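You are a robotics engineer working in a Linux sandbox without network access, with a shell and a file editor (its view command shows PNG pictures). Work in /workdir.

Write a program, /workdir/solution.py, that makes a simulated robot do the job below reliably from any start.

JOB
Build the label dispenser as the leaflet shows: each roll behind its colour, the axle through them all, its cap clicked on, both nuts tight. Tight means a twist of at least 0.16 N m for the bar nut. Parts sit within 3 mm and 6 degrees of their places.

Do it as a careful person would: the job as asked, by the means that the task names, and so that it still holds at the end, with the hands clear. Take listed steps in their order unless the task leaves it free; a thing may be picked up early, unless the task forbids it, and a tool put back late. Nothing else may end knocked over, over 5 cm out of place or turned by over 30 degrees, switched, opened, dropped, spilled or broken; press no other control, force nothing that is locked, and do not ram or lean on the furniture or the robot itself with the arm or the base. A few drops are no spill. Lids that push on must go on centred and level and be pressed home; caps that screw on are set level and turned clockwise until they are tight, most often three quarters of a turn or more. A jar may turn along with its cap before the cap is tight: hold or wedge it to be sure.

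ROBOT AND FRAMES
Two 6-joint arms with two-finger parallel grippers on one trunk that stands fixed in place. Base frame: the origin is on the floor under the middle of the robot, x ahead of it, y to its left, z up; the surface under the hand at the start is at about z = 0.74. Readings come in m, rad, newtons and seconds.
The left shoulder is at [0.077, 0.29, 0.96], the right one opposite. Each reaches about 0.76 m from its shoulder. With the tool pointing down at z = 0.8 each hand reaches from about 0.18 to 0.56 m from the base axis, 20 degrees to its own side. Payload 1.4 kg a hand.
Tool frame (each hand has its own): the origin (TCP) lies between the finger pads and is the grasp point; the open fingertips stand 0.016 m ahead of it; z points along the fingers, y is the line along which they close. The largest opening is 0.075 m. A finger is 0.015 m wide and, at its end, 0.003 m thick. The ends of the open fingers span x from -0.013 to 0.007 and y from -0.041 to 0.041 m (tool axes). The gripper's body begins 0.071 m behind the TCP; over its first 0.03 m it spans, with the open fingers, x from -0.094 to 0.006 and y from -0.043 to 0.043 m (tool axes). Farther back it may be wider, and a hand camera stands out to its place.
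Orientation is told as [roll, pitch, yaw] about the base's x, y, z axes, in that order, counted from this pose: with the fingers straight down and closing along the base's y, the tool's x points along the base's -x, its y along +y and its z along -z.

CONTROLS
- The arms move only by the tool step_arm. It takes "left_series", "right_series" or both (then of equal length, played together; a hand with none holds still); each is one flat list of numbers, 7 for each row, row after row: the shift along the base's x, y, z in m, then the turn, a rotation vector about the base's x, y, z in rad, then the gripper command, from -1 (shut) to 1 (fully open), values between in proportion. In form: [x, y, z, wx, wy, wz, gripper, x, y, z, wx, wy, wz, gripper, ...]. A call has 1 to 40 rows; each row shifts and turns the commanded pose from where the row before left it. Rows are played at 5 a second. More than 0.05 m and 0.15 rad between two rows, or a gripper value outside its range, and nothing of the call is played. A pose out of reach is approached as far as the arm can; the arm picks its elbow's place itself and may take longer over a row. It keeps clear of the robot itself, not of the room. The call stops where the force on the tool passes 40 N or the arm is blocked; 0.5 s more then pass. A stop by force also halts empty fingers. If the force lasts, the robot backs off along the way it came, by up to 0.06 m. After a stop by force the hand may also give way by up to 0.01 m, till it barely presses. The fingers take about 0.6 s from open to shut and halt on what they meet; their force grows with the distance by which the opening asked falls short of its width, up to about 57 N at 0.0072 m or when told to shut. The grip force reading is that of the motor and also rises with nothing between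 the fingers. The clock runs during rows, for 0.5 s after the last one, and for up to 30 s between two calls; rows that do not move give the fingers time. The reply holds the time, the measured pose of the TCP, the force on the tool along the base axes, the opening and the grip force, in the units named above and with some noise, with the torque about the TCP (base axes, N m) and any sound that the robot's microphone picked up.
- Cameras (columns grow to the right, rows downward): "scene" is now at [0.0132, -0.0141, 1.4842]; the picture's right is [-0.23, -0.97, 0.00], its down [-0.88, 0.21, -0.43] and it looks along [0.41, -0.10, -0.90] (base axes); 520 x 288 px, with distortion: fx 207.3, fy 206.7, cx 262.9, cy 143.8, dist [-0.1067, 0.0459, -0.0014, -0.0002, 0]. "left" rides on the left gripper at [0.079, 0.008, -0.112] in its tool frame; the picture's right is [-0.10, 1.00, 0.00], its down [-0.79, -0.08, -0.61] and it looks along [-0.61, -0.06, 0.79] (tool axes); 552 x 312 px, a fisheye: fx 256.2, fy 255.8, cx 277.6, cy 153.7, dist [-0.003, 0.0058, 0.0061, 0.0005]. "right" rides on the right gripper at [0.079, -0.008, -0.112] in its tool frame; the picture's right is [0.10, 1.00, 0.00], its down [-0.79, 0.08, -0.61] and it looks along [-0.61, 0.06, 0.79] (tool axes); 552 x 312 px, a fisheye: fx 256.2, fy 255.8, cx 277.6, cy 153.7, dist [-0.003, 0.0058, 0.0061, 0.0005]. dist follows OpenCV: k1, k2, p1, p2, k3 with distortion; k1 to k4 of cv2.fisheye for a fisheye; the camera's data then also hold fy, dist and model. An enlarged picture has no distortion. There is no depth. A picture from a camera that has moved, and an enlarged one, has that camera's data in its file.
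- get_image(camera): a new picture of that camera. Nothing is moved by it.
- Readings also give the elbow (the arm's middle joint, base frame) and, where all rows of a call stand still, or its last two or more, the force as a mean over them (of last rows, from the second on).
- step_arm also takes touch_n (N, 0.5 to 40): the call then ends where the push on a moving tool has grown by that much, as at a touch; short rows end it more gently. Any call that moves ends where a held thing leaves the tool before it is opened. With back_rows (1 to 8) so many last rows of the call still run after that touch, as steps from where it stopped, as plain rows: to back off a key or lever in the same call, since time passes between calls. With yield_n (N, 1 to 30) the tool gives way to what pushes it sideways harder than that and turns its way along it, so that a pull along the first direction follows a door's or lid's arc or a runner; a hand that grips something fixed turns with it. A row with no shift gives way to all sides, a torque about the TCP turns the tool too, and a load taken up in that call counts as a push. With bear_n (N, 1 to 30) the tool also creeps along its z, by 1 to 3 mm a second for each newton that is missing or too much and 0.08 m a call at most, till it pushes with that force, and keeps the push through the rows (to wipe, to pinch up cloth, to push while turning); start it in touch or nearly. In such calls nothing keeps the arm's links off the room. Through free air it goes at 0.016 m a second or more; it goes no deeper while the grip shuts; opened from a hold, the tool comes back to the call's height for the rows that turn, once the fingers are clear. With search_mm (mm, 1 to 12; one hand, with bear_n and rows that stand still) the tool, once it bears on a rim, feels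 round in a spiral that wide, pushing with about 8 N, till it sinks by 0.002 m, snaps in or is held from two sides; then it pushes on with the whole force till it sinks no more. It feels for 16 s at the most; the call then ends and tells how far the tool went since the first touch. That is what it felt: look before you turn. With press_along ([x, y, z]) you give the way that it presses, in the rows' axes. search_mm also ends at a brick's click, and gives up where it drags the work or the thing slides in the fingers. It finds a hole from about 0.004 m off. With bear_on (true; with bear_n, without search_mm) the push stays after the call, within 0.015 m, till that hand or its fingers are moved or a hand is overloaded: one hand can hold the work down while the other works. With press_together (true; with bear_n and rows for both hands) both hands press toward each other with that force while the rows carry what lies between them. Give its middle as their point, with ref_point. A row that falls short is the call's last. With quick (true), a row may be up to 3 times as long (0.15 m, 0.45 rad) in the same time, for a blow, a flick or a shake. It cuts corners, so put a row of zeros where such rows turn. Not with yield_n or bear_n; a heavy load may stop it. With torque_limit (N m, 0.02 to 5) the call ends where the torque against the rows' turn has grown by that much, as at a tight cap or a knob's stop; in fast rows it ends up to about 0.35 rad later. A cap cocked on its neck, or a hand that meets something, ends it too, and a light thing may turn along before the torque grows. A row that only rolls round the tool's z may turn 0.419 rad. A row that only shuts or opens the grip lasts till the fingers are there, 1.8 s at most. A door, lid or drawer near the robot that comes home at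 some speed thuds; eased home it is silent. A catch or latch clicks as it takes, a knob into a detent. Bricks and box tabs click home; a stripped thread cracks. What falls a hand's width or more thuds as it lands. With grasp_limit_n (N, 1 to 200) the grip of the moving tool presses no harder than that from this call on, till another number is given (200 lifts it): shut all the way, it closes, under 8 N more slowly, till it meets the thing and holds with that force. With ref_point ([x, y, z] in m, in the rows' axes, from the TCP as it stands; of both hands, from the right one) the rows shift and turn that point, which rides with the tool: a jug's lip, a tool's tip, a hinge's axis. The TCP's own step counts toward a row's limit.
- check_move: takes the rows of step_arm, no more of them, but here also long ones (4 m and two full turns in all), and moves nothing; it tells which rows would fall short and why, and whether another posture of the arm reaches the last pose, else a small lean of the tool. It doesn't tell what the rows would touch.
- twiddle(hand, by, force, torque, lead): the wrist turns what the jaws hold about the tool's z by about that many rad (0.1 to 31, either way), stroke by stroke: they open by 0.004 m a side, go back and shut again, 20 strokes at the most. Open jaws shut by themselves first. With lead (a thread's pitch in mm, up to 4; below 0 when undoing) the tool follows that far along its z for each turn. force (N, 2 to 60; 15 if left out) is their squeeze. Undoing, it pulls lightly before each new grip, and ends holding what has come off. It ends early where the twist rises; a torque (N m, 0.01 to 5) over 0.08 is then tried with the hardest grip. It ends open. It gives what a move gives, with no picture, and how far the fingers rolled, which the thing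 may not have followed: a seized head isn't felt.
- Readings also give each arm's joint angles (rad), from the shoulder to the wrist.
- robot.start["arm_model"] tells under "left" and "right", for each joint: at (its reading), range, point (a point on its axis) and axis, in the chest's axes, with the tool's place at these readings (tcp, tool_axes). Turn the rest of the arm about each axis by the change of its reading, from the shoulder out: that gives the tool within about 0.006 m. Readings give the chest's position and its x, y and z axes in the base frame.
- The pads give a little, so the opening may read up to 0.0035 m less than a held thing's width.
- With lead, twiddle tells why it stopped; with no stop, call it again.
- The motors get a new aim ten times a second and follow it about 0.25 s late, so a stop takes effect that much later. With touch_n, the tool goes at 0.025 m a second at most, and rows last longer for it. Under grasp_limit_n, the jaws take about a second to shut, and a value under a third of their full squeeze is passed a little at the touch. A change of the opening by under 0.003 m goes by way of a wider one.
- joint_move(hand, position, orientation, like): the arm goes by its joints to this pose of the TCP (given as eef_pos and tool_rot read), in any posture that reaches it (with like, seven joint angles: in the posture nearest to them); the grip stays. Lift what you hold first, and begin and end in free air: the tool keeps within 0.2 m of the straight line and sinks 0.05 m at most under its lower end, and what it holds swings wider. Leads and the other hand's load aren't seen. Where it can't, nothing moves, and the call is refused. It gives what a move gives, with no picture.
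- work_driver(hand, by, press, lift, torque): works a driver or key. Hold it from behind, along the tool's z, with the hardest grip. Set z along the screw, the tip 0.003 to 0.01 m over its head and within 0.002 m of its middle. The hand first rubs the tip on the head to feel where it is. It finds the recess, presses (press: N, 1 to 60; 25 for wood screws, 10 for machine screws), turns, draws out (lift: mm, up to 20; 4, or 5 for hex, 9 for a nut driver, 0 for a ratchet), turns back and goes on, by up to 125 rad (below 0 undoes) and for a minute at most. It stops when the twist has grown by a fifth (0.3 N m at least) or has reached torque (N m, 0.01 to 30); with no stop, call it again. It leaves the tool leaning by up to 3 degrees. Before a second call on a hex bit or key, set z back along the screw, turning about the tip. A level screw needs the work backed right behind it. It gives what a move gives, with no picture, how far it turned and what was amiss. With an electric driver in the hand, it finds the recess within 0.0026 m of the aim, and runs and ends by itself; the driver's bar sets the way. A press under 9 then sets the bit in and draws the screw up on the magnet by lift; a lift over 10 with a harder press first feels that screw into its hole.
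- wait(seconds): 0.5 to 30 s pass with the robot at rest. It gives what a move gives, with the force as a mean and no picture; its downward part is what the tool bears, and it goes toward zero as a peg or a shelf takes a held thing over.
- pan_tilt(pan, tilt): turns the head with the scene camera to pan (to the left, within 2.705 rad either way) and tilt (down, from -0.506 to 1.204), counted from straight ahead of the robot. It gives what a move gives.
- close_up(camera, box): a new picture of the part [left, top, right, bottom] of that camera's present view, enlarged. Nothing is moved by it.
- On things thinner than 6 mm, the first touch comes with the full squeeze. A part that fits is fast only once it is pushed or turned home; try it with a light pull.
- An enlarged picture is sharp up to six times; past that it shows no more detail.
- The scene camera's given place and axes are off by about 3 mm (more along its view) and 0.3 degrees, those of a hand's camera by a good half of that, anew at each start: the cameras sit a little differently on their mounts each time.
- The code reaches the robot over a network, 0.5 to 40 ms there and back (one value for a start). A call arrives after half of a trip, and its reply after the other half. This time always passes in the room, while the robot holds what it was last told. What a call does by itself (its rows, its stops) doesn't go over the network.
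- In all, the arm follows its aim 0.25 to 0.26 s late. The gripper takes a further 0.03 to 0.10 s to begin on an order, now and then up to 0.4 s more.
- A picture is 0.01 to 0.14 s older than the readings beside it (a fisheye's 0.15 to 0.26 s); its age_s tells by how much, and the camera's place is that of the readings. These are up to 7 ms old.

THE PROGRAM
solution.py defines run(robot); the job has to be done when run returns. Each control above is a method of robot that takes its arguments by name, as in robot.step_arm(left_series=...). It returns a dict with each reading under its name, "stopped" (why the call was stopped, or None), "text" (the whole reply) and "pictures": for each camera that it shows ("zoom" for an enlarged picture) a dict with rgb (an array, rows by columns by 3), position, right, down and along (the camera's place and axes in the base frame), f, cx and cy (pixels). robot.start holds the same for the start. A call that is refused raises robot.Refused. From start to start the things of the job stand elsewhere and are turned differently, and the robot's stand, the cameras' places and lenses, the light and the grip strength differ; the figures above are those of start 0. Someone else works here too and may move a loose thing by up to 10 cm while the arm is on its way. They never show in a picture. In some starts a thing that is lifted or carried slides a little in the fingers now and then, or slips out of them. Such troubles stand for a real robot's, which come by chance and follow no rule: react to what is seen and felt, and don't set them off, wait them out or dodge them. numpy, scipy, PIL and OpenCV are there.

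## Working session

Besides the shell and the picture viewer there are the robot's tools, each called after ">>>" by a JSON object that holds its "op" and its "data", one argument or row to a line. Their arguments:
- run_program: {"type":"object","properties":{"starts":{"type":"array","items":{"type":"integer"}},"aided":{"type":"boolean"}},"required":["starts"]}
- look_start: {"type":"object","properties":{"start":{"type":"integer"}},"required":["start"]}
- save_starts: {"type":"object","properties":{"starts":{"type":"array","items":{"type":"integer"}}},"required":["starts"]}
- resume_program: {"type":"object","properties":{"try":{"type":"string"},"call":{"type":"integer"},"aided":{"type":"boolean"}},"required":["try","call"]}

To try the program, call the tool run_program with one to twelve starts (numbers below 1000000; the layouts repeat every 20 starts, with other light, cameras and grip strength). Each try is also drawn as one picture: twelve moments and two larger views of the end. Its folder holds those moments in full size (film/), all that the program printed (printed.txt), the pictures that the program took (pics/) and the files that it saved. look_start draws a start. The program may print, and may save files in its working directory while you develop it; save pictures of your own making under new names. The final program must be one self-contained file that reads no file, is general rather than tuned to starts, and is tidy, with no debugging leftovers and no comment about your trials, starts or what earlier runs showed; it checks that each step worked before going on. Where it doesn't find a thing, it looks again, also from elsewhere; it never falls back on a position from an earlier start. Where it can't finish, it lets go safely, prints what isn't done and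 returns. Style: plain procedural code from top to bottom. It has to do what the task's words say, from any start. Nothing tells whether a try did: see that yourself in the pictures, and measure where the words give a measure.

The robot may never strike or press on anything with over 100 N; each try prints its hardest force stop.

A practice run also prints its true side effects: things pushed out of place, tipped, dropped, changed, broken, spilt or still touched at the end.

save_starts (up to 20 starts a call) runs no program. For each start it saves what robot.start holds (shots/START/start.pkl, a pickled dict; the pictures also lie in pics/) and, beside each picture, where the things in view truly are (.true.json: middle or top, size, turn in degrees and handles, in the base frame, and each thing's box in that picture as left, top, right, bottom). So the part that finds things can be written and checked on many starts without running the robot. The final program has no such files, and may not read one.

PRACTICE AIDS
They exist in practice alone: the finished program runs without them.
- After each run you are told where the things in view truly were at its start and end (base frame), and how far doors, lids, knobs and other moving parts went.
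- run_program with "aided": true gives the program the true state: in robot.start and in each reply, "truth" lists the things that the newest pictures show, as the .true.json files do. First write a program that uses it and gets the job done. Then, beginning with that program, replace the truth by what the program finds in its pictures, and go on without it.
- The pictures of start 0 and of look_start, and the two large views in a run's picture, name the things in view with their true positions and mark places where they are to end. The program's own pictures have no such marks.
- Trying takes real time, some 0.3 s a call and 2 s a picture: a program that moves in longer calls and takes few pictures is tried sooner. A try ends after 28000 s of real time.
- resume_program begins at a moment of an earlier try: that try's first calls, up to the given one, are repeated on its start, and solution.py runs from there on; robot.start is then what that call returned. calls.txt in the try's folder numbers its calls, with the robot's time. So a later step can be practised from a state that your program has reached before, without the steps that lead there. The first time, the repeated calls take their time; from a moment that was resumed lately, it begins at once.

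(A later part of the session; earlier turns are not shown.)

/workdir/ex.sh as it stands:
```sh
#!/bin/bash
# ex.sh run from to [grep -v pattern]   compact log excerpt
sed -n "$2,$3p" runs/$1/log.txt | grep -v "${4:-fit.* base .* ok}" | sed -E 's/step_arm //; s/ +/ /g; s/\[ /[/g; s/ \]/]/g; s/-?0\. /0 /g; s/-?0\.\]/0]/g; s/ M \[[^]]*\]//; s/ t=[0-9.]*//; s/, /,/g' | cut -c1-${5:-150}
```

>>> {"op": "run_program", "data": {
  "starts": [100,117,102,103,104,105,106,107,108,109,116,119]
}}

```text
start 100: the program ran to its end; ended at 1283 s after 1008 calls; force stops 0; side effects: none; picture: runs/028_start100/film.png
truly, at the start (base frame, m): end plate middle [0.307, 0.232, 0.787], turned -90.0 degrees; divider middle [0.307, 0.306, 0.787], turned -90.0 degrees; divider middle [0.307, 0.084, 0.787], turned -90.0 degrees; divider middle [0.307, 0.195, 0.787], turned -90.0 degrees; divider middle [0.307, 0.269, 0.787], turned -90.0 degrees; divider middle [0.307, 0.158, 0.787], turned -90.0 degrees; end plate middle [0.307, 0.121, 0.787], turned -90.0 degrees; red label roll middle [0.282, -0.475, 0.779], turned -51.0 degrees; orange label roll middle [0.397, -0.315, 0.779], turned -51.0 degrees; yellow label roll middle [0.282, -0.395, 0.779], turned -51.0 degrees; green label roll middle [0.282, -0.315, 0.779], turned -51.0 degrees; blue label roll middle [0.397, -0.475, 0.779], turned -51.0 degrees; purple label roll middle [0.397, -0.395, 0.779], turned -51.0 degrees; axle middle [0.417, -0.104, 0.768], turned -19.0 degrees; guide bar middle [0.469, -0.1, 0.765], turned -90.0 degrees; axle cap middle [0.412, 0.089, 0.759], turned -138.0 degrees
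truly, at the end (base frame, m): end plate middle [0.333, 0.002, 0.793], turned -90.0 degrees; divider middle [0.333, -0.032, 0.793], turned -90.0 degrees; divider middle [0.332, -0.168, 0.793], turned -90.0 degrees; divider middle [0.332, -0.102, 0.793], turned -90.0 degrees; divider middle [0.333, -0.066, 0.793], turned -90.0 degrees; divider middle [0.332, -0.134, 0.793], turned -90.0 degrees; end plate middle [0.332, -0.201, 0.793], turned -90.0 degrees; red label roll middle [0.333, -0.014, 0.801], turned 0.0 degrees; orange label roll middle [0.332, -0.05, 0.801], turned 0.0 degrees; yellow label roll middle [0.332, -0.084, 0.801], turned 0.0 degrees; green label roll middle [0.332, -0.118, 0.801], turned 0.0 degrees; blue label roll middle [0.332, -0.151, 0.801], turned 0.0 degrees; purple label roll middle [0.332, -0.185, 0.801], turned 0.0 degrees; axle middle [0.332, -0.104, 0.8], turned -1.0 degrees; guide bar middle [0.28, -0.099, 0.779], turned -90.0 degrees; axle cap middle [0.333, 0.015, 0.8], turned 0.0 degrees
The dispenser is built.

start 117: the program ran to its end; ended at 1308 s after 1050 calls; force stops 0; side effects: none; picture: runs/028_start117/film.png
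truly, at the start (base frame, m): end plate middle [0.307, 0.282, 0.787], turned -90.0 degrees; divider middle [0.307, 0.356, 0.787], turned -90.0 degrees; divider middle [0.307, 0.134, 0.787], turned -90.0 degrees; divider middle [0.307, 0.245, 0.787], turned -90.0 degrees; divider middle [0.307, 0.319, 0.787], turned -90.0 degrees; divider middle [0.307, 0.208, 0.787], turned -90.0 degrees; end plate middle [0.307, 0.171, 0.787], turned -90.0 degrees; red label roll middle [0.282, -0.425, 0.779], turned -51.0 degrees; orange label roll middle [0.397, -0.265, 0.779], turned -51.0 degrees; yellow label roll middle [0.282, -0.345, 0.779], turned -51.0 degrees; green label roll middle [0.282, -0.265, 0.779], turned -51.0 degrees; blue label roll middle [0.397, -0.425, 0.779], turned -51.0 degrees; purple label roll middle [0.397, -0.345, 0.779], turned -51.0 degrees; axle middle [0.417, -0.054, 0.768], turned -19.0 degrees; guide bar middle [0.469, -0.05, 0.765], turned -90.0 degrees; axle cap middle [0.423, 0.16, 0.759], turned 169.0 degrees
truly, at the end (base frame, m): end plate middle [0.333, 0.052, 0.793], turned -90.0 degrees; divider middle [0.333, 0.018, 0.793], turned -90.0 degrees; divider middle [0.332, -0.118, 0.793], turned -90.0 degrees; divider middle [0.333, -0.05, 0.793], turned -90.0 degrees; divider middle [0.333, -0.016, 0.793], turned -90.0 degrees; divider middle [0.333, -0.084, 0.793], turned -90.0 degrees; end plate middle [0.333, -0.151, 0.793], turned -90.0 degrees; red label roll middle [0.333, 0.036, 0.801], turned 0.0 degrees; orange label roll middle [0.333, 0.0, 0.801], turned 0.0 degrees; yellow label roll middle [0.333, -0.033, 0.801], turned 0.0 degrees; green label roll middle [0.333, -0.066, 0.801], turned 0.0 degrees; blue label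 roll middle [0.333, -0.101, 0.801], turned 0.0 degrees; purple label roll middle [0.333, -0.134, 0.801], turned 0.0 degrees; axle middle [0.333, -0.053, 0.8], turned 174.0 degrees; guide bar middle [0.281, -0.05, 0.779], turned -90.0 degrees; axle cap middle [0.333, 0.066, 0.8], turned 0.0 degrees
The dispenser is built.

start 102: the program ran to its end; ended at 1261 s after 1056 calls; force stops 0; side effects: none; picture: runs/028_start102/film.png
truly, at the start (base frame, m): end plate middle [0.307, 0.282, 0.787], turned -90.0 degrees; divider middle [0.307, 0.356, 0.787], turned -90.0 degrees; divider middle [0.307, 0.134, 0.787], turned -90.0 degrees; divider middle [0.307, 0.245, 0.787], turned -90.0 degrees; divider middle [0.307, 0.319, 0.787], turned -90.0 degrees; divider middle [0.307, 0.208, 0.787], turned -90.0 degrees; end plate middle [0.307, 0.171, 0.787], turned -90.0 degrees; red label roll middle [0.282, -0.425, 0.779], turned -51.0 degrees; orange label roll middle [0.397, -0.265, 0.779], turned -51.0 degrees; yellow label roll middle [0.282, -0.345, 0.779], turned -51.0 degrees; green label roll middle [0.282, -0.265, 0.779], turned -51.0 degrees; blue label roll middle [0.397, -0.425, 0.779], turned -51.0 degrees; purple label roll middle [0.397, -0.345, 0.779], turned -51.0 degrees; axle middle [0.417, -0.054, 0.768], turned -19.0 degrees; guide bar middle [0.469, -0.05, 0.765], turned -90.0 degrees; axle cap middle [0.451, 0.154, 0.759], turned 100.0 degrees
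truly, at the end (base frame, m): end plate middle [0.333, 0.051, 0.793], turned -90.0 degrees; divider middle [0.333, 0.018, 0.793], turned -90.0 degrees; divider middle [0.332, -0.118, 0.793], turned -90.0 degrees; divider middle [0.333, -0.05, 0.793], turned -90.0 degrees; divider middle [0.333, -0.016, 0.793], turned -90.0 degrees; divider middle [0.332, -0.084, 0.793], turned -90.0 degrees; end plate middle [0.332, -0.151, 0.793], turned -90.0 degrees; red label roll middle [0.333, 0.035, 0.801], turned 0.0 degrees; orange label roll middle [0.333, 0.002, 0.801], turned 0.0 degrees; yellow label roll middle [0.333, -0.033, 0.801], turned 0.0 degrees; green label roll middle [0.332, -0.067, 0.801], turned 0.0 degrees; blue label roll middle [0.332, -0.101, 0.801], turned 0.0 degrees; purple label roll middle [0.332, -0.134, 0.801], turned 0.0 degrees; axle middle [0.333, -0.055, 0.8], turned -179.0 degrees; guide bar middle [0.28, -0.049, 0.779], turned -90.0 degrees; axle cap middle [0.333, 0.064, 0.8], turned 0.0 degrees
The dispenser is built.

start 103: the program ran to its end; ended at 1546 s after 1196 calls; force stops 0; side effects: none; picture: runs/028_start103/film.png
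truly, at the start (base frame, m): end plate middle [0.307, 0.332, 0.787], turned -90.0 degrees; divider middle [0.307, 0.406, 0.787], turned -90.0 degrees; divider middle [0.307, 0.184, 0.787], turned -90.0 degrees; divider middle [0.307, 0.295, 0.787], turned -90.0 degrees; divider middle [0.307, 0.369, 0.787], turned -90.0 degrees; divider middle [0.307, 0.258, 0.787], turned -90.0 degrees; end plate middle [0.307, 0.221, 0.787], turned -90.0 degrees; red label roll middle [0.282, -0.375, 0.779], turned -51.0 degrees; orange label roll middle [0.397, -0.215, 0.779], turned -51.0 degrees; yellow label roll middle [0.282, -0.295, 0.779], turned -51.0 degrees; green label roll middle [0.282, -0.215, 0.779], turned -51.0 degrees; blue label roll middle [0.397, -0.375, 0.779], turned -51.0 degrees; purple label roll middle [0.397, -0.295, 0.779], turned -51.0 degrees; axle middle [0.417, -0.004, 0.768], turned -19.0 degrees; guide bar middle [0.469, 0.0, 0.765], turned -90.0 degrees; axle cap middle [0.432, 0.16, 0.759], turned 33.0 degrees
truly, at the end (base frame, m): end plate middle [0.333, 0.102, 0.793], turned -90.0 degrees; divider middle [0.333, 0.068, 0.793], turned -90.0 degrees; divider middle [0.332, -0.068, 0.793], turned -90.0 degrees; divider middle [0.333, 0.0, 0.793], turned -90.0 degrees; divider middle [0.333, 0.034, 0.793], turned -90.0 degrees; divider middle [0.333, -0.033, 0.793], turned -90.0 degrees; end plate middle [0.332, -0.101, 0.793], turned -90.0 degrees; red label roll middle [0.333, 0.085, 0.801], turned 0.0 degrees; orange label roll middle [0.333, 0.049, 0.801], turned 0.0 degrees; yellow label roll middle [0.332, 0.018, 0.801], turned 0.0 degrees; green label roll middle [0.332, -0.018, 0.801], turned 0.0 degrees; blue label roll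 middle [0.332, -0.051, 0.801], turned 0.0 degrees; purple label roll middle [0.332, -0.083, 0.801], turned 0.0 degrees; axle middle [0.333, -0.004, 0.8], turned 177.0 degrees; guide bar middle [0.281, 0.001, 0.779], turned -90.0 degrees; axle cap middle [0.333, 0.115, 0.8], turned 180.0 degrees
Trying again: the nut 1 slipped out of the left hand.
Trying again: the roll 4 does not sit right.
The dispenser is built.

start 104: the program ran to its end; ended at 1232 s after 1009 calls; force stops 0; side effects: none; picture: runs/028_start104/film.png
truly, at the start (base frame, m): end plate middle [0.407, 0.332, 0.787], turned -90.0 degrees; divider middle [0.407, 0.406, 0.787], turned -90.0 degrees; divider middle [0.407, 0.184, 0.787], turned -90.0 degrees; divider middle [0.407, 0.295, 0.787], turned -90.0 degrees; divider middle [0.407, 0.369, 0.787], turned -90.0 degrees; divider middle [0.407, 0.258, 0.787], turned -90.0 degrees; end plate middle [0.407, 0.221, 0.787], turned -90.0 degrees; red label roll middle [0.382, -0.375, 0.779], turned -51.0 degrees; orange label roll middle [0.497, -0.215, 0.779], turned -51.0 degrees; yellow label roll middle [0.382, -0.295, 0.779], turned -51.0 degrees; green label roll middle [0.382, -0.215, 0.779], turned -51.0 degrees; blue label roll middle [0.497, -0.375, 0.779], turned -51.0 degrees; purple label roll middle [0.497, -0.295, 0.779], turned -51.0 degrees; axle middle [0.517, -0.004, 0.768], turned -19.0 degrees; guide bar middle [0.569, 0.0, 0.765], turned -90.0 degrees; axle cap middle [0.532, 0.22, 0.759], turned -90.0 degrees
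truly, at the end (base frame, m): end plate middle [0.433, 0.103, 0.793], turned -90.0 degrees; divider middle [0.432, 0.069, 0.793], turned -90.0 degrees; divider middle [0.432, -0.068, 0.793], turned -90.0 degrees; divider middle [0.433, 0.001, 0.793], turned -90.0 degrees; divider middle [0.433, 0.035, 0.793], turned -90.0 degrees; divider middle [0.433, -0.033, 0.793], turned -90.0 degrees; end plate middle [0.432, -0.102, 0.793], turned -90.0 degrees; red label roll middle [0.432, 0.085, 0.801], turned 0.0 degrees; orange label roll middle [0.432, 0.05, 0.801], turned 0.0 degrees; yellow label roll middle [0.432, 0.018, 0.801], turned 0.0 degrees; green label roll middle [0.432, -0.017, 0.801], turned 0.0 degrees; blue label roll middle [0.432, -0.053, 0.801], turned 0.0 degrees; purple label roll middle [0.432, -0.083, 0.801], turned 180.0 degrees; axle middle [0.432, -0.003, 0.8], turned -175.0 degrees; guide bar middle [0.381, 0.001, 0.779], turned -90.0 degrees; axle cap middle [0.433, 0.115, 0.8], turned 0.0 degrees
The dispenser is built.

start 105: the program ran to its end; ended at 1284 s after 1015 calls; force stops 0; side effects: none; picture: runs/028_start105/film.png
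truly, at the start (base frame, m): end plate middle [0.357, 0.282, 0.787], turned -90.0 degrees; divider middle [0.357, 0.356, 0.787], turned -90.0 degrees; divider middle [0.357, 0.134, 0.787], turned -90.0 degrees; divider middle [0.357, 0.245, 0.787], turned -90.0 degrees; divider middle [0.357, 0.319, 0.787], turned -90.0 degrees; divider middle [0.357, 0.208, 0.787], turned -90.0 degrees; end plate middle [0.357, 0.171, 0.787], turned -90.0 degrees; red label roll middle [0.332, -0.425, 0.779], turned -51.0 degrees; orange label roll middle [0.447, -0.265, 0.779], turned -51.0 degrees; yellow label roll middle [0.332, -0.345, 0.779], turned -51.0 degrees; green label roll middle [0.332, -0.265, 0.779], turned -51.0 degrees; blue label roll middle [0.447, -0.425, 0.779], turned -51.0 degrees; purple label roll middle [0.447, -0.345, 0.779], turned -51.0 degrees; axle middle [0.467, -0.054, 0.768], turned -19.0 degrees; guide bar middle [0.519, -0.05, 0.765], turned -90.0 degrees; axle cap middle [0.485, 0.129, 0.759], turned -104.0 degrees
truly, at the end (base frame, m): end plate middle [0.383, 0.051, 0.793], turned -90.0 degrees; divider middle [0.383, 0.017, 0.793], turned -90.0 degrees; divider middle [0.382, -0.118, 0.793], turned -90.0 degrees; divider middle [0.383, -0.051, 0.793], turned -90.0 degrees; divider middle [0.383, -0.017, 0.793], turned -90.0 degrees; divider middle [0.383, -0.084, 0.793], turned -90.0 degrees; end plate middle [0.382, -0.151, 0.793], turned -90.0 degrees; red label roll middle [0.383, 0.035, 0.801], turned 0.0 degrees; orange label roll middle [0.383, 0.001, 0.801], turned 0.0 degrees; yellow label roll middle [0.382, -0.033, 0.801], turned 0.0 degrees; green label roll middle [0.382, -0.067, 0.801], turned 0.0 degrees; blue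 label roll middle [0.382, -0.1, 0.801], turned 0.0 degrees; purple label roll middle [0.382, -0.134, 0.801], turned 0.0 degrees; axle middle [0.383, -0.053, 0.8], turned -177.0 degrees; guide bar middle [0.331, -0.05, 0.779], turned -90.0 degrees; axle cap middle [0.383, 0.066, 0.8], turned 179.0 degrees
Trying again: the divider 1 does not sit right.
The dispenser is built.

start 106: the program ran to its end; ended at 1278 s after 1024 calls; force stops 0; side effects: none; picture: runs/028_start106/film.png
truly, at the start (base frame, m): end plate middle [0.407, 0.232, 0.787], turned -90.0 degrees; divider middle [0.407, 0.306, 0.787], turned -90.0 degrees; divider middle [0.407, 0.084, 0.787], turned -90.0 degrees; divider middle [0.407, 0.195, 0.787], turned -90.0 degrees; divider middle [0.407, 0.269, 0.787], turned -90.0 degrees; divider middle [0.407, 0.158, 0.787], turned -90.0 degrees; end plate middle [0.407, 0.121, 0.787], turned -90.0 degrees; red label roll middle [0.382, -0.475, 0.779], turned -51.0 degrees; orange label roll middle [0.497, -0.315, 0.779], turned -51.0 degrees; yellow label roll middle [0.382, -0.395, 0.779], turned -51.0 degrees; green label roll middle [0.382, -0.315, 0.779], turned -51.0 degrees; blue label roll middle [0.497, -0.475, 0.779], turned -51.0 degrees; purple label roll middle [0.497, -0.395, 0.779], turned -51.0 degrees; axle middle [0.517, -0.104, 0.768], turned -19.0 degrees; guide bar middle [0.569, -0.1, 0.765], turned -90.0 degrees; axle cap middle [0.532, 0.099, 0.759], turned 139.0 degrees
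truly, at the end (base frame, m): end plate middle [0.433, 0.001, 0.793], turned -91.0 degrees; divider middle [0.433, -0.031, 0.793], turned -90.0 degrees; divider middle [0.433, -0.168, 0.793], turned -90.0 degrees; divider middle [0.434, -0.1, 0.793], turned -90.0 degrees; divider middle [0.434, -0.066, 0.793], turned -90.0 degrees; divider middle [0.433, -0.134, 0.793], turned -90.0 degrees; end plate middle [0.433, -0.201, 0.793], turned -90.0 degrees; red label roll middle [0.433, -0.016, 0.801], turned 0.0 degrees; orange label roll middle [0.433, -0.049, 0.801], turned 0.0 degrees; yellow label roll middle [0.433, -0.083, 0.801], turned 0.0 degrees; green label roll middle [0.433, -0.118, 0.801], turned 0.0 degrees; blue label roll middle [0.433, -0.151, 0.801], turned 0.0 degrees; purple label roll middle [0.433, -0.184, 0.801], turned 0.0 degrees; axle middle [0.433, -0.103, 0.8], turned 180.0 degrees; guide bar middle [0.381, -0.1, 0.779], turned -90.0 degrees; axle cap middle [0.434, 0.016, 0.8], turned 0.0 degrees
The dispenser is built.

start 107: the program ran to its end; ended at 668 s after 367 calls; force stops 0; side effects: none; picture: runs/028_start107/film.png
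truly, at the start (base frame, m): end plate middle [0.357, 0.232, 0.787], turned -90.0 degrees; divider middle [0.357, 0.306, 0.787], turned -90.0 degrees; divider middle [0.357, 0.084, 0.787], turned -90.0 degrees; divider middle [0.357, 0.195, 0.787], turned -90.0 degrees; divider middle [0.357, 0.269, 0.787], turned -90.0 degrees; divider middle [0.357, 0.158, 0.787], turned -90.0 degrees; end plate middle [0.357, 0.121, 0.787], turned -90.0 degrees; red label roll middle [0.332, -0.475, 0.779], turned -51.0 degrees; orange label roll middle [0.447, -0.315, 0.779], turned -51.0 degrees; yellow label roll middle [0.332, -0.395, 0.779], turned -51.0 degrees; green label roll middle [0.332, -0.315, 0.779], turned -51.0 degrees; blue label roll middle [0.447, -0.475, 0.779], turned -51.0 degrees; purple label roll middle [0.447, -0.395, 0.779], turned -51.0 degrees; axle middle [0.467, -0.104, 0.768], turned -19.0 degrees; guide bar middle [0.519, -0.1, 0.765], turned -90.0 degrees; axle cap middle [0.5, 0.076, 0.759], turned -97.0 degrees
truly, at the end (base frame, m): end plate middle [0.357, 0.232, 0.787], turned -90.0 degrees; divider middle [0.357, 0.306, 0.787], turned -90.0 degrees; divider middle [0.357, 0.084, 0.787], turned -90.0 degrees; divider middle [0.357, 0.195, 0.787], turned -90.0 degrees; divider middle [0.357, 0.269, 0.787], turned -90.0 degrees; divider middle [0.357, 0.158, 0.787], turned -90.0 degrees; end plate middle [0.357, 0.121, 0.787], turned -90.0 degrees; red label roll middle [0.332, -0.475, 0.779], turned 0.0 degrees; orange label roll middle [0.447, -0.315, 0.779], turned 0.0 degrees; yellow label roll middle [0.332, -0.395, 0.779], turned 0.0 degrees; green label roll middle [0.332, -0.315, 0.779], turned 0.0 degrees; blue label roll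 middle [0.447, -0.475, 0.779], turned 0.0 degrees; purple label roll middle [0.447, -0.395, 0.779], turned 0.0 degrees; axle middle [0.467, -0.104, 0.768], turned -21.0 degrees; guide bar middle [0.33, -0.1, 0.779], turned -90.0 degrees; axle cap middle [0.5, 0.076, 0.759], turned -97.0 degrees
Trying again: the nut 2 slipped out of the right hand.
Trying again: the nut 2 is nowhere to be seen.
Trying again: the nut 2 is nowhere to be seen.
Trying again: the nut 2 is nowhere to be seen.
Trying again: the nut 2 is nowhere to be seen.
Giving up: the nut 2 is nowhere to be seen.
Not done: right nut, end plate 1, end plate 2, divider 3, divider 2, divider 1, divider 4, divider 5, roll 4, roll 2, roll 3, roll 6, roll 1, roll 5, axle, cap.

start 108: the program ran to its end; ended at 1425 s after 1138 calls; force stops 0; side effects: none; picture: runs/028_start108/film.png
truly, at the start (base frame, m): end plate middle [0.357, 0.182, 0.787], turned -90.0 degrees; divider middle [0.357, 0.256, 0.787], turned -90.0 degrees; divider middle [0.357, 0.034, 0.787], turned -90.0 degrees; divider middle [0.357, 0.145, 0.787], turned -90.0 degrees; divider middle [0.357, 0.219, 0.787], turned -90.0 degrees; divider middle [0.357, 0.108, 0.787], turned -90.0 degrees; end plate middle [0.357, 0.071, 0.787], turned -90.0 degrees; red label roll middle [0.332, -0.525, 0.779], turned -51.0 degrees; orange label roll middle [0.447, -0.365, 0.779], turned -51.0 degrees; yellow label roll middle [0.332, -0.445, 0.779], turned -51.0 degrees; green label roll middle [0.332, -0.365, 0.779], turned -51.0 degrees; blue label roll middle [0.447, -0.525, 0.779], turned -51.0 degrees; purple label roll middle [0.447, -0.445, 0.779], turned -51.0 degrees; axle middle [0.467, -0.154, 0.768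], turned -19.0 degrees; guide bar middle [0.519, -0.15, 0.765], turned -90.0 degrees; axle cap middle [0.482, 0.07, 0.759], turned -90.0 degrees
truly, at the end (base frame, m): end plate middle [0.383, -0.049, 0.793], turned -90.0 degrees; divider middle [0.383, -0.081, 0.793], turned -90.0 degrees; divider middle [0.382, -0.218, 0.793], turned -90.0 degrees; divider middle [0.383, -0.15, 0.793], turned -90.0 degrees; divider middle [0.383, -0.116, 0.793], turned -90.0 degrees; divider middle [0.382, -0.184, 0.793], turned -90.0 degrees; end plate middle [0.382, -0.252, 0.793], turned -90.0 degrees; red label roll middle [0.383, -0.066, 0.801], turned 0.0 degrees; orange label roll middle [0.383, -0.099, 0.801], turned 0.0 degrees; yellow label roll middle [0.383, -0.134, 0.801], turned 0.0 degrees; green label roll middle [0.383, -0.167, 0.801], turned 0.0 degrees; blue label roll middle [0.383, -0.201, 0.801], turned 0.0 degrees; purple label roll middle [0.382, -0.234, 0.801], turned 0.0 degrees; axle middle [0.383, -0.154, 0.8], turned 180.0 degrees; guide bar middle [0.331, -0.149, 0.779], turned -90.0 degrees; axle cap middle [0.383, -0.036, 0.8], turned 180.0 degrees
Trying again: the divider 5 needs another grip.
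Trying again: the roll 5 does not sit right.
Trying again: the axle is not seen between the fingers.
The dispenser is built.

start 109: the program ran to its end; ended at 1203 s after 961 calls; force stops 0; side effects: none; picture: runs/028_start109/film.png
truly, at the start (base frame, m): end plate middle [0.357, 0.332, 0.787], turned -90.0 degrees; divider middle [0.357, 0.406, 0.787], turned -90.0 degrees; divider middle [0.357, 0.184, 0.787], turned -90.0 degrees; divider middle [0.357, 0.295, 0.787], turned -90.0 degrees; divider middle [0.357, 0.369, 0.787], turned -90.0 degrees; divider middle [0.357, 0.258, 0.787], turned -90.0 degrees; end plate middle [0.357, 0.221, 0.787], turned -90.0 degrees; red label roll middle [0.332, -0.375, 0.779], turned -51.0 degrees; orange label roll middle [0.447, -0.215, 0.779], turned -51.0 degrees; yellow label roll middle [0.332, -0.295, 0.779], turned -51.0 degrees; green label roll middle [0.332, -0.215, 0.779], turned -51.0 degrees; blue label roll middle [0.447, -0.375, 0.779], turned -51.0 degrees; purple label roll middle [0.447, -0.295, 0.779], turned -51.0 degrees; axle middle [0.467, -0.004, 0.768], turned -19.0 degrees; guide bar middle [0.519, 0.0, 0.765], turned -90.0 degrees; axle cap middle [0.48, 0.161, 0.759], turned 179.0 degrees
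truly, at the end (base frame, m): end plate middle [0.383, 0.103, 0.793], turned -90.0 degrees; divider middle [0.382, 0.069, 0.793], turned -90.0 degrees; divider middle [0.382, -0.068, 0.793], turned -90.0 degrees; divider middle [0.382, 0.0, 0.793], turned -90.0 degrees; divider middle [0.382, 0.035, 0.793], turned -90.0 degrees; divider middle [0.382, -0.033, 0.793], turned -90.0 degrees; end plate middle [0.381, -0.1, 0.793], turned -90.0 degrees; red label roll middle [0.382, 0.085, 0.801], turned 0.0 degrees; orange label roll middle [0.382, 0.051, 0.801], turned 0.0 degrees; yellow label roll middle [0.382, 0.018, 0.801], turned 0.0 degrees; green label roll middle [0.382, -0.016, 0.801], turned 0.0 degrees; blue label roll middle [0.382, -0.05, 0.801], turned 0.0 degrees; purple label roll middle [0.382, -0.083, 0.801], turned 0.0 degrees; axle middle [0.382, -0.002, 0.8], turned 0.0 degrees; guide bar middle [0.33, 0.001, 0.779], turned -90.0 degrees; axle cap middle [0.383, 0.117, 0.8], turned 1.0 degrees
The dispenser is built.

start 116: the program ran to its end; ended at 1261 s after 984 calls; force stops 0; side effects: none; picture: runs/028_start116/film.png
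truly, at the start (base frame, m): end plate middle [0.307, 0.282, 0.787], turned -90.0 degrees; divider middle [0.307, 0.356, 0.787], turned -90.0 degrees; divider middle [0.307, 0.134, 0.787], turned -90.0 degrees; divider middle [0.307, 0.245, 0.787], turned -90.0 degrees; divider middle [0.307, 0.319, 0.787], turned -90.0 degrees; divider middle [0.307, 0.208, 0.787], turned -90.0 degrees; end plate middle [0.307, 0.171, 0.787], turned -90.0 degrees; red label roll middle [0.282, -0.425, 0.779], turned -51.0 degrees; orange label roll middle [0.397, -0.265, 0.779], turned -51.0 degrees; yellow label roll middle [0.282, -0.345, 0.779], turned -51.0 degrees; green label roll middle [0.282, -0.265, 0.779], turned -51.0 degrees; blue label roll middle [0.397, -0.425, 0.779], turned -51.0 degrees; purple label roll middle [0.397, -0.345, 0.779], turned -51.0 degrees; axle middle [0.417, -0.054, 0.768], turned -19.0 degrees; guide bar middle [0.469, -0.05, 0.765], turned -90.0 degrees; axle cap middle [0.427, 0.157, 0.759], turned -105.0 degrees
truly, at the end (base frame, m): end plate middle [0.334, 0.052, 0.793], turned -90.0 degrees; divider middle [0.333, 0.018, 0.793], turned -90.0 degrees; divider middle [0.332, -0.118, 0.793], turned -90.0 degrees; divider middle [0.333, -0.049, 0.793], turned -90.0 degrees; divider middle [0.333, -0.016, 0.793], turned -90.0 degrees; divider middle [0.333, -0.083, 0.793], turned -90.0 degrees; end plate middle [0.332, -0.15, 0.793], turned -90.0 degrees; red label roll middle [0.333, 0.035, 0.801], turned 0.0 degrees; orange label roll middle [0.333, 0.001, 0.801], turned 0.0 degrees; yellow label roll middle [0.333, -0.033, 0.801], turned 0.0 degrees; green label roll middle [0.332, -0.067, 0.801], turned 0.0 degrees; blue label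 roll middle [0.332, -0.1, 0.801], turned 0.0 degrees; purple label roll middle [0.332, -0.134, 0.801], turned 0.0 degrees; axle middle [0.333, -0.052, 0.8], turned 4.0 degrees; guide bar middle [0.281, -0.05, 0.779], turned -91.0 degrees; axle cap middle [0.334, 0.067, 0.8], turned -171.0 degrees
The dispenser is built.

start 119: the program ran to its end; ended at 1313 s after 1060 calls; force stops 0; side effects: none; picture: runs/028_start119/film.png
truly, at the start (base frame, m): end plate middle [0.357, 0.232, 0.787], turned -90.0 degrees; divider middle [0.357, 0.306, 0.787], turned -90.0 degrees; divider middle [0.357, 0.084, 0.787], turned -90.0 degrees; divider middle [0.357, 0.195, 0.787], turned -90.0 degrees; divider middle [0.357, 0.269, 0.787], turned -90.0 degrees; divider middle [0.357, 0.158, 0.787], turned -90.0 degrees; end plate middle [0.357, 0.121, 0.787], turned -90.0 degrees; red label roll middle [0.332, -0.475, 0.779], turned -51.0 degrees; orange label roll middle [0.447, -0.315, 0.779], turned -51.0 degrees; yellow label roll middle [0.332, -0.395, 0.779], turned -51.0 degrees; green label roll middle [0.332, -0.315, 0.779], turned -51.0 degrees; blue label roll middle [0.447, -0.475, 0.779], turned -51.0 degrees; purple label roll middle [0.447, -0.395, 0.779], turned -51.0 degrees; axle middle [0.467, -0.104, 0.768], turned -19.0 degrees; guide bar middle [0.519, -0.1, 0.765], turned -90.0 degrees; axle cap middle [0.474, 0.08, 0.759], turned 32.0 degrees
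truly, at the end (base frame, m): end plate middle [0.384, 0.002, 0.793], turned -90.0 degrees; divider middle [0.384, -0.032, 0.793], turned -90.0 degrees; divider middle [0.383, -0.168, 0.793], turned -90.0 degrees; divider middle [0.383, -0.1, 0.793], turned -90.0 degrees; divider middle [0.383, -0.066, 0.793], turned -90.0 degrees; divider middle [0.383, -0.134, 0.793], turned -90.0 degrees; end plate middle [0.383, -0.201, 0.793], turned -90.0 degrees; red label roll middle [0.383, -0.014, 0.801], turned 0.0 degrees; orange label roll middle [0.383, -0.048, 0.801], turned 0.0 degrees; yellow label roll middle [0.383, -0.083, 0.801], turned 0.0 degrees; green label roll middle [0.383, -0.116, 0.801], turned 0.0 degrees; blue label roll middle [0.383, -0.151, 0.801], turned 0.0 degrees; purple label roll middle [0.383, -0.184, 0.801], turned 0.0 degrees; axle middle [0.383, -0.104, 0.8], turned 180.0 degrees; guide bar middle [0.332, -0.099, 0.779], turned -90.0 degrees; axle cap middle [0.384, 0.015, 0.8], turned 180.0 degrees
The dispenser is built.
```

```bash
cd /workdir; grep -n "PRINT" runs/028_start107/log.txt runs/028_start103/log.txt | cut -c1-140
```

```text
runs/028_start107/log.txt:468:PRINT Trying again: the nut 2 slipped out of the right hand.
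runs/028_start107/log.txt:548:PRINT Trying again: the nut 2 is nowhere to be seen.
runs/028_start107/log.txt:612:PRINT Trying again: the nut 2 is nowhere to be seen.
runs/028_start107/log.txt:679:PRINT Trying again: the nut 2 is nowhere to be seen.
runs/028_start107/log.txt:746:PRINT Trying again: the nut 2 is nowhere to be seen.
runs/028_start107/log.txt:813:PRINT Giving up: the nut 2 is nowhere to be seen.
runs/028_start107/log.txt:818:PRINT Not done: right nut, end plate 1, end plate 2, divider 3, divider 2, divider 1, divider 4, divider 5, ro
runs/028_start103/log.txt:208:PRINT Trying again: the nut 1 slipped out of the left hand.
runs/028_start103/log.txt:1487:PRINT Trying again: the roll 4 does not sit right.
runs/028_start103/log.txt:2249:PRINT The dispenser is built.
```

View /workdir/runs/028_start107/film.png

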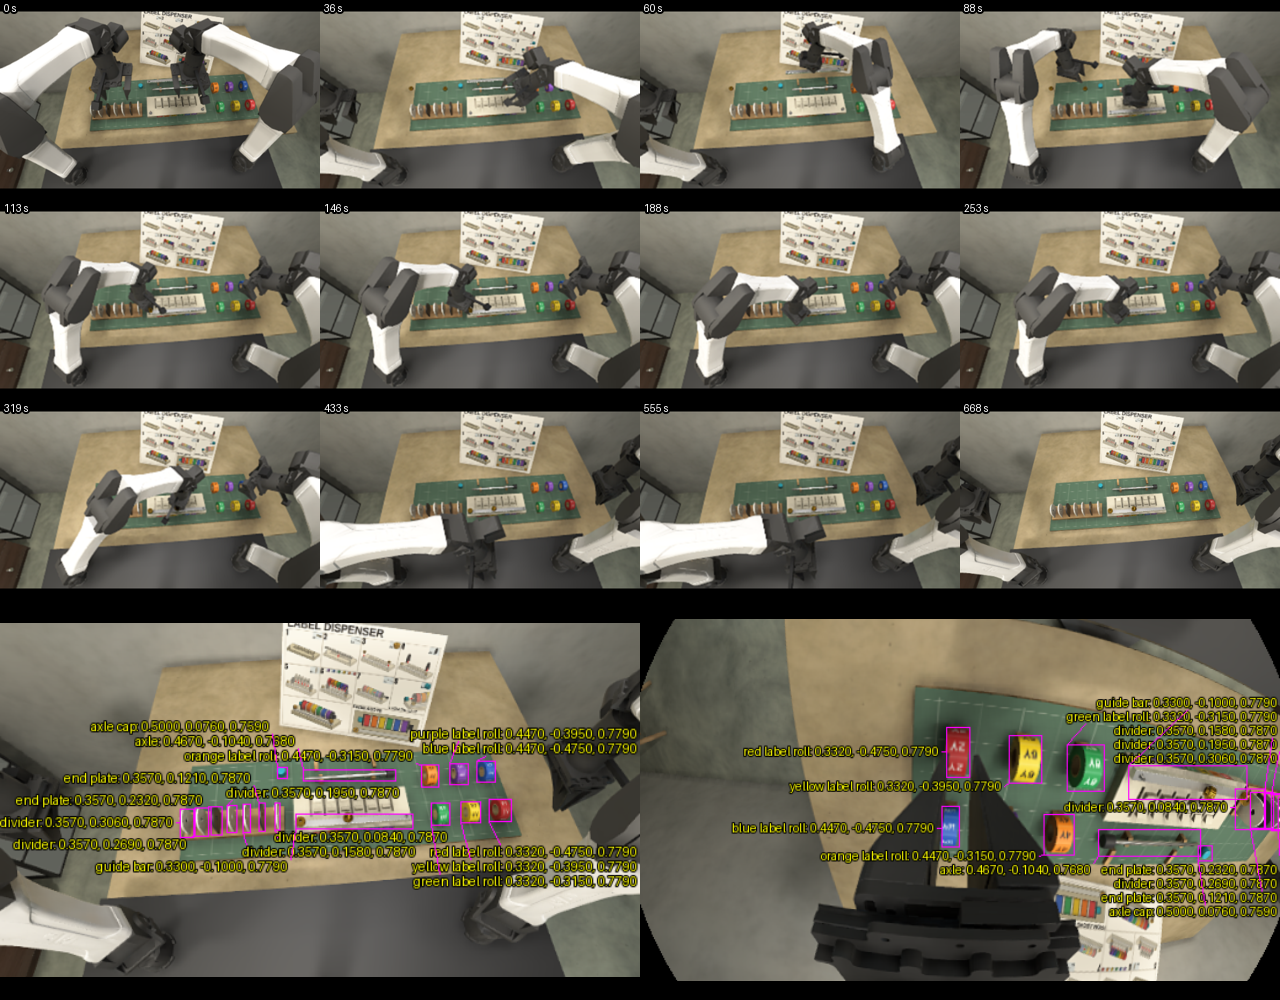

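```bash
cd /workdir && ./ex.sh 028_start107 425 500 "XXXX" 170; ls runs/028_start107/pics | tail -8; ls runs/028_start107/film
```

```text
 at [-1.88 0.41 10.89 0.48 0.05 0.02]
#194 left n=3 d=[1.85 -0.19 -4.91 -0.48 -0.05 -0.02] p [0.3301,-0.0924,0.8182] F [-0.8,-1.0,1.4] gap 0.0227 
 fit199 base ['l'] ok 0.972 218 0.666 moved [0.4 0.1 0 0 0 0]
 fit200 nut 2 ['l'] ok 0.787 75 0.331 moved [0 0 0 0 0 0]
 at [0.13 -0.41 7.28 0.13 -0.09 0.18]
 steer -> 0.64
>> feel_along left . 0.013284547156190535
#196 left n=3 d=[-0.02 0 -4. 0 0 0] p [0.3308,-0.0915,0.8135] F [-2.2,2.4,0.5] gap 0.0227 
#197 left n=3 d=[-0.02 0 -4. 0 0 0] p [0.3313,-0.092,0.8113] F [0.5,-1.6,4.0] gap 0.0227 
#198 left n=3 d=[-0.02 0 -4. 0 0 0] p [0.3311,-0.092,0.8102] F [1.2,-1.1,8.8] gap 0.0227 
#199 left n=2 d=[0.01 0 3.52 0 0 0] p [0.3312,-0.0923,0.8109] F [-3.2,5.0,3.7] gap 0.0227 
 feel_along -> True
 fit201 base ['l'] ok 0.98 205 0.654 moved [0 -0.2 -0.4 0 0 0]
 fit202 nut 2 ['l'] ok 0.87 77 0.275 moved [0.1 0 -0.1 0 0 0]
 at [1.91 -0.01 0.42 -0.02 -0.19 0.32]
>> leave left
#201 left n=2 d=[0 0 0 0 0 0] p [0.3308,-0.0909,0.8082] F [1.6,-2.3,-0.3] gap 0.0349 
#202 left n=5 d=[0 0 53.31 0 0 0] p [0.3313,-0.0923,0.8579] F [0.2,-0.2,-1.6] gap 0.0349 
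 fit203 base ['l'] ok 0.994 330 0.952 moved [-0.2 -0.6 1.2 -0.1 0 0]
 fit204 nut 2 ['l','r'] ok 0.73 189 1.19 moved [-0.5 0.6 0 0.2 0.6 0]
 fit205 nut 2 ['l','r'] ok 0.735 189 1.06 moved [-0.6 0.6 0.1 0.2 0.6 0]
>> plan_route nut 2 [-52. -128. 20.1 0 0 0] . . . 0.0
 plan right 0.18 False from [334.58 -104.19 809.72 0.13 0.41 0.18] to [332.69 -232.68 815.77 0 0 -0.15] 0.1
>> take nut 2 .
#205 left n=18 d=[-82.56 575.02 106.9 3.34 13.66 29.83] p [0.248,0.4807,0.9683] F [-2.9,-3.0,-1.8] gap 0.0349 
#206 right n=11 d=[-4.73 258.59 -118.23 -5.94 54.99 -49.46] p [0.3307,-0.1021,0.8612] F [-3.3,-2.3,0.1] gap 0.04 
 fit206 nut 2 ['r'] ok 0.663 101 1.37 moved [-0.2 -0.9 1.3 -0.7 0.1 -0.1]
 fit207 nut 2 ['r'] ok 0.683 101 1.11 moved [-0.3 -1. 1.5 -0.8 0.1 0]
 fit208 nut 2 ['r'] ok 0.657 99 0.611 moved [-0.4 -1. 1.9 -0.7 0.1 0]
#208 right n=3 d=[-0.17 2.37 -23.97 -0.59 0.28 -0.24] p [0.3297,-0.0987,0.8377] F [1.1,-0.8,2.1] gap 0.04 
>> steer right . . 0.003
 fit209 nut 2 ['r'] ok 0.683 101 0.607 moved [-0.4 0.4 0.3 -0.2 0.2 0.1]
 fit210 nut 2 ['r'] ok 0.703 101 0.475 moved [-0.6 0.5 0.5 0 0.3 0]
 fit211 nut 2 ['r'] ok 0.72 100 0.273 moved [-0.8 0.5 0.7 0.2 0.5 0]
 steer -> 0.99
#210 right n=5 d=[0.7 -0.7 -30.1 -0.36 -0.14 0.03] p [0.3298,-0.0985,0.8083] F [1.1,-0.8,1.8] gap 0.04 
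>> steer right . . 0.0015 2
 fit212 nut 2 ['r'] ok 0.71 100 0.402 moved [0.2 -0.1 0.1 0.2 -0.4 0]
 fit213 nut 2 ['r'] ok 0.73 100 0.199 moved [0.2 -0.1 0.2 0.4 -0.4 0]
 fit214 nut 2 ['r'] ok 0.71 100 0.0804 moved [0.2 -0.1 0.2 0.3 -0.4 0]
 steer -> 0.97
#212 right n=2 d=[0 0 0 0 0 0] {'grasp_limit_n': 200} p [0.3297,-0.0986,0.8075] F [2.7,2.0,-0.6] gap 0.0227 
#213 right n=6 d=[0 0 61.28 0 0 0] p [0.3301,-0.0981,0.8669] F [0.4,-0.8,-2.8] gap 0.0 
PRINT Trying again: the nut 2 slipped out of the right hand.
>> withdraw
#214 right n=2 d=[0 0 0 0 0 0] p [0.3302,-0.0986,0.8677] F [1.5,0.4,-1.7] gap 0.0119 
>> screw_on nut 2 right
>> find nut 2 .
#215 right n=13 d=[-80.48 -374.13 98.75 0.72 -0.79 0.09] p [0.2511,-0.4713,0.9693] F [-1.5,1.6,-0.6] gap 0.0119 
 fit215 nut 2 ['s'] FAIL 0.507 67 1.92 moved [0 0 0 0 0 0]
 fit216 nut 2 ['s'] FAIL 0.41 61 1.93 moved [0 0 0 0 0 0]
 fit217 nut 2 ['s'] FAIL moved [0 0 0 0 0 0]
 fit218 nut 2 ['s'] FAIL moved [0 0 0 0 0 0]
 fit219 nut 2 ['s'] FAIL moved [0 0 0 0 0 0]
 fit220 nut 2 ['s'] FAIL moved [0 0 0 0 0 0]
 fit221 nut 2 ['s'] FAIL moved [0 0 0 0 0 0]
 fit222 nut 2 ['s'] FAIL moved [0 0 0 0 0 0]
 fit223 nut 2 ['s'] FAIL moved [0 0 0 0 0 0]
 fit224 nut 2 ['s'] FAIL moved [0 0 0 0 0 0]
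 fit225 nut 2 ['s'] FAIL moved [0 0 0 0 0 0]
 fit226 nut 2 ['s'] FAIL moved [0 0 0 0 0 0]
#228 left n=17 d=[14.29 -547.78 -49.62 -18.35 -10.06 35.83] p [0.2628,-0.0645,0.9177] F [-3.0,4.2,-0.4] gap 0.0349 
 fit227 nut 2 ['l'] FAIL 0.375 64 3.21 moved [0 0 0 0 0 0]
 fit228 nut 2 ['l'] FAIL 0.438 64 2.2 moved [0 0 0 0 0 0]
 fit229 nut 2 ['l'] FAIL moved [0 0 0 0 0 0]
 fit230 nut 2 ['l'] FAIL moved [0 0 0 0 0 0]
 fit231 nut 2 ['l'] FAIL moved [0 0 0 0 0 0]
 fit232 nut 2 ['l'] FAIL moved [0 0 0 0 0 0]
 fit233 nut 2 ['l'] FAIL moved [0 0 0 0 0 0]
 fit234 nut 2 ['l'] FAIL moved [0 0 0 0 0 0]
 fit235 nut 2 ['l'] FAIL moved [0 0 0 0 0 0]
 fit236 nut 2 ['l'] FAIL moved [0 0 0 0 0 0]
 fit237 nut 2 ['l'] FAIL moved [0 0 0 0 0 0]
 fit238 nut 2 ['l'] FAIL moved [0 0 0 0 0 0]
#230 left n=17 d=[-14.55 546.37 47.19 18.47 9.67 -35.53] p [0.2465,0.4799,0.9656] F [-2.6,-2.6,-1.4] gap 0.0349 
#231 right n=14 d=[100.54 422.11 -15.84 27.58 -13.5 -56.13] p [0.348,-0.0497,0.9519] F [-4.0,-1.3,-1.2] gap 0.0119 
403_zoom.json
403_zoom.png
406_zoom.json
406_zoom.png
409_zoom.json
409_zoom.png
411_zoom.json
411_zoom.png
00_0s.png
01_36s.png
02_60s.png
03_88s.png
04_113s.png
05_146s.png
06_188s.png
07_253s.png
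08_319s.png
09_433s.png
10_555s.png
11_668s.png
```

```bash
cd /workdir && ./ex.sh 028_start103 185 260 "XXXX" 170
```

```text
>> screw_on nut 1 left
 sits nut 1 False [167.44 145.93 -38.4 -0.06 -0.07 0.03]
>> plan_route nut 1 [-52. 128. 20.1 0 0 0] . . . 0.0
 plan left 0.22 False from [445.29 277.8 775.01 -0.09 -0.03 60.27] to [278.47 131.16 816.66 0 0 60.23] 0.1
>> take nut 1 .
#61 left n=18 d=[74.91 3.29 -110.6 7.34 60.81 109.24] p [0.4491,0.2709,0.8597] F [-5.5,0.6,-0.5] gap 0.04 
 fit106 nut 1 ['l'] ok 0.7 100 0.396 moved [-0.6 -0.5 0.9 0 0 0]
 fit107 nut 1 ['l'] ok 0.7 100 0.366 moved [-0.6 -0.5 0.9 0 0 0]
 fit108 nut 1 ['l'] ok 0.7 100 0.261 moved [-0.6 -0.5 1. 0.1 0 0]
#63 left n=4 d=[-1.92 1.94 -59.91 0.08 0.59 0.93] p [0.4478,0.2726,0.8012] F [0.1,0.4,2.2] gap 0.04 
>> steer left . . 0.003
 fit109 nut 1 ['l'] ok 0.657 99 0.928 moved [1. 1.3 -0.3 0.1 -0.2 0.1]
 fit110 nut 1 ['l'] ok 0.663 98 0.619 moved [0.9 1.3 -0.2 0.2 -0.1 0]
 fit111 nut 1 ['l'] ok 0.663 98 0.281 moved [0.9 1.3 -0.3 0.2 -0.2 0]
 steer -> 1.33
#65 left n=5 d=[0.32 1.29 -31.62 -0.06 -0.39 0.1] p [0.4481,0.2741,0.7696] F [0.0,-0.6,1.8] gap 0.04 
>> steer left . . 0.0015 2
 fit112 nut 1 ['l'] ok 0.697 99 1.05 moved [1. 1. -0.4 -0.1 0.1 0.1]
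 fit113 nut 1 ['l'] ok 0.707 99 0.719 moved [1. 1.1 -0.5 -0.1 0.2 0]
 fit114 nut 1 ['l'] ok 0.697 99 0.305 moved [1. 1.1 -0.6 -0.1 0.1 0]
 steer -> 0.86
#67 left n=2 d=[0 0 0 0 0 0] {'grasp_limit_n': 200} p [0.4481,0.2738,0.7691] F [-0.4,-0.2,3.8] gap 0.0227 
#68 left n=8 d=[0 0 96.48 0 0 0] p [0.4477,0.2736,0.861] F [3.8,0.4,-0.2] gap 0.0 stopped in row 8 (left hand): the held thing left the tool; the commanded pose is now th
PRINT Trying again: the nut 1 slipped out of the left hand.
>> withdraw
#69 left n=2 d=[0 0 0 0 0 0] p [0.4474,0.2735,0.8611] F [-1.0,-0.7,-1.9] gap 0.0121 
>> screw_on nut 1 left
>> find nut 1 .
#70 left n=10 d=[-192.96 198.28 104.43 -3.48 0.65 -60.59] p [0.2563,0.4719,0.9651] F [-0.4,0.0,-2.6] gap 0.0121 
#71 right n=17 d=[-27.91 -490.61 105.54 -14.36 11.93 -90.16] p [0.2485,-0.4869,0.9664] F [-3.3,1.8,-1.6] gap 0.0275 
 fit115 nut 1 ['s'] FAIL 0.0597 67 0.936 moved [0 0 0 0 0 0]
 fit116 nut 1 ['s'] FAIL 0.443 61 2.26 moved [0 0 0 0 0 0]
 fit117 nut 1 ['s'] ok 0.949 59 0.352 moved [-0.7 0.3 -0.5 0.1 0 0]
 fit118 nut 1 ['s'] ok 0.755 53 0.293 moved [-0.6 -0.5 -0.3 0 0 0]
 fit119 nut 1 ['s'] ok 0.697 66 0.316 moved [0 -0.8 -0.2 0 0 -0.1]
 fit120 nut 1 ['s'] ok 0.698 53 0.407 moved [0.8 0 0.7 0 0 -0.1]
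 fit121 nut 1 ['s'] ok 0.647 51 0.226 moved [-0.4 0.3 -0.3 0 0 -0.1]
 fit122 nut 1 ['s'] ok 0.673 52 0.593 moved [0.8 0.3 1.3 0 0 0]
 fit123 nut 1 ['s'] ok 0.672 61 0.23 moved [0.5 -0.4 0 0 0 0]
 fit124 nut 1 ['s'] ok 0.517 60 0.53 moved [0.8 -0.8 0.6 0 0 0.1]
 fit125 nut 1 ['s'] ok 0.604 53 0.463 moved [1. -0.6 -0.1 -0.1 0 0]
 fit126 nut 1 ['s'] ok 0.593 54 0.358 moved [0.5 -0.7 0.3 0 0 0]
 fit127 nut 1 ['s'] ok 0.95 60 0.177 moved [0.1 0.1 -0.3 0.1 0 0]
 sits nut 1 False [161.5 151.14 -39.49 0.13 -0.06 0]
>> plan_route nut 1 [-52. 128. 20.1 0 0 0] . . . 0.0
 plan left 1.24 False from [439.36 282.89 773.86 0.12 -0.08 15.23] to [278.49 131.15 816.6 0 0 15.23] 0.1
>> take nut 1 .
#78 left n=10 d=[185.8 -194.58 -105.17 1.66 -0.49 14.79] p [0.4408,0.2771,0.8614] F [-4.9,0.3,0.8] gap 0.04 
 fit128 nut 1 ['l'] ok 0.673 98 1.45 moved [-1.9 1.2 1.8 -0.5 0.7 -0.1]
 fit129 nut 1 ['l'] ok 0.673 98 1.1 moved [-2. 1.1 1.9 -0.7 0.9 0]
 fit130 nut 1 ['l'] ok 0.673 98 0.661 moved [-2.1 1.1 2.1 -0.7 0.9 0]
#80 left n=5 d=[-0.34 0.91 -60.78 -0.13 0.72 0.71] p [0.4406,0.2784,0.8013] F [-1.0,0.2,1.3] gap 0.04 
>> steer left . . 0.003
 fit131 nut 1 ['l'] ok 0.703 101 0.631 moved [0.1 0.8 -0.1 0 0.5 0.2]
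 fit132 nut 1 ['l'] ok 0.7 100 0.399 moved [0.1 0.9 -0.2 0.2 0.6 0.1]
 fit133 nut 1 ['l'] ok 0.713 101 0.154 moved [0 0.8 -0.1 0.2 0.7 0]
 steer -> 0.73
#82 left n=5 d=[0.38 0.63 -30.52 -0.07 0.2 -0.02] p [0.4407,0.2792,0.7714] F [-2.2,-1.1,3.6] gap 0.04 
>> steer left . . 0.0015 2
 fit134 nut 1 ['l'] ok 0.71 100 0.782 moved [0.5 0.3 -0.6 0 -0.4 0]
 fit135 nut 1 ['l'] ok 0.72 100 0.696 moved [0.7 0.2 -0.8 -0.3 -0.6 0]
 fit136 nut 1 ['l'] ok 0.71 100 0.348 moved [0.8 0.2 -1. -0.3 -0.7 0]
 steer -> 0.39
#84 left n=2 d=[0 0 0 0 0 0] {'grasp_limit_n': 200} p [0.4409,0.2793,0.7712] F [-0.1,-0.9,2.6] gap 0.0227 
#85 left n=8 d=[0 0 96.44 0 0 0] p [0.4404,0.2789,0.8641] F [-1.4,0.3,-2.1] gap 0.0227 
>> place left [-52. 128. 20.1 0 0 60.16]
#86 left n=10 d=[-158.58 -147.2 2.08 2.52 -1.98 45.11] p [0.2817,0.1316,0.8679] F [1.9,-1.0,-2.7] gap 0.0227 
>> watch right
#87 right n=11 d=[121.62 219.24 8.91 17.29 -43.92 57.76] p [0.3682,-0.268,0.9762] F [-0.9,0.2,-0.4] gap 0.0748 
 fit137 base ['r'] ok 0.944 411 1.32 moved [-1.3 -1.2 -2.7 -0.4 0.2 0.2]
 fit138 base ['l'] ok 0.976 124 0.858 moved [-0.3 -1.4 0.4 -0.2 -0.1 -0.1]
 fit139 nut 1 ['l','r'] ok 0.837 153 0.484 moved [0.2 0.2 -0.3 1. -0.4 0]
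 at [-0.31 0.27 56.08 0.99 -0.47 -0.29]
#91 left n=4 d=[-0.2 0.5 -46.06 -0.92 0.51 0.4] p [0.2823,0.1329,0.8224] F [-0.6,-0.1,1.9] gap 0.0227 
>> steer left . . 0.0008 3
 fit140 base ['l'] ok 0.941 118 0.79 moved [0.7 -0.2 0 -0.1 0 0.1]
```

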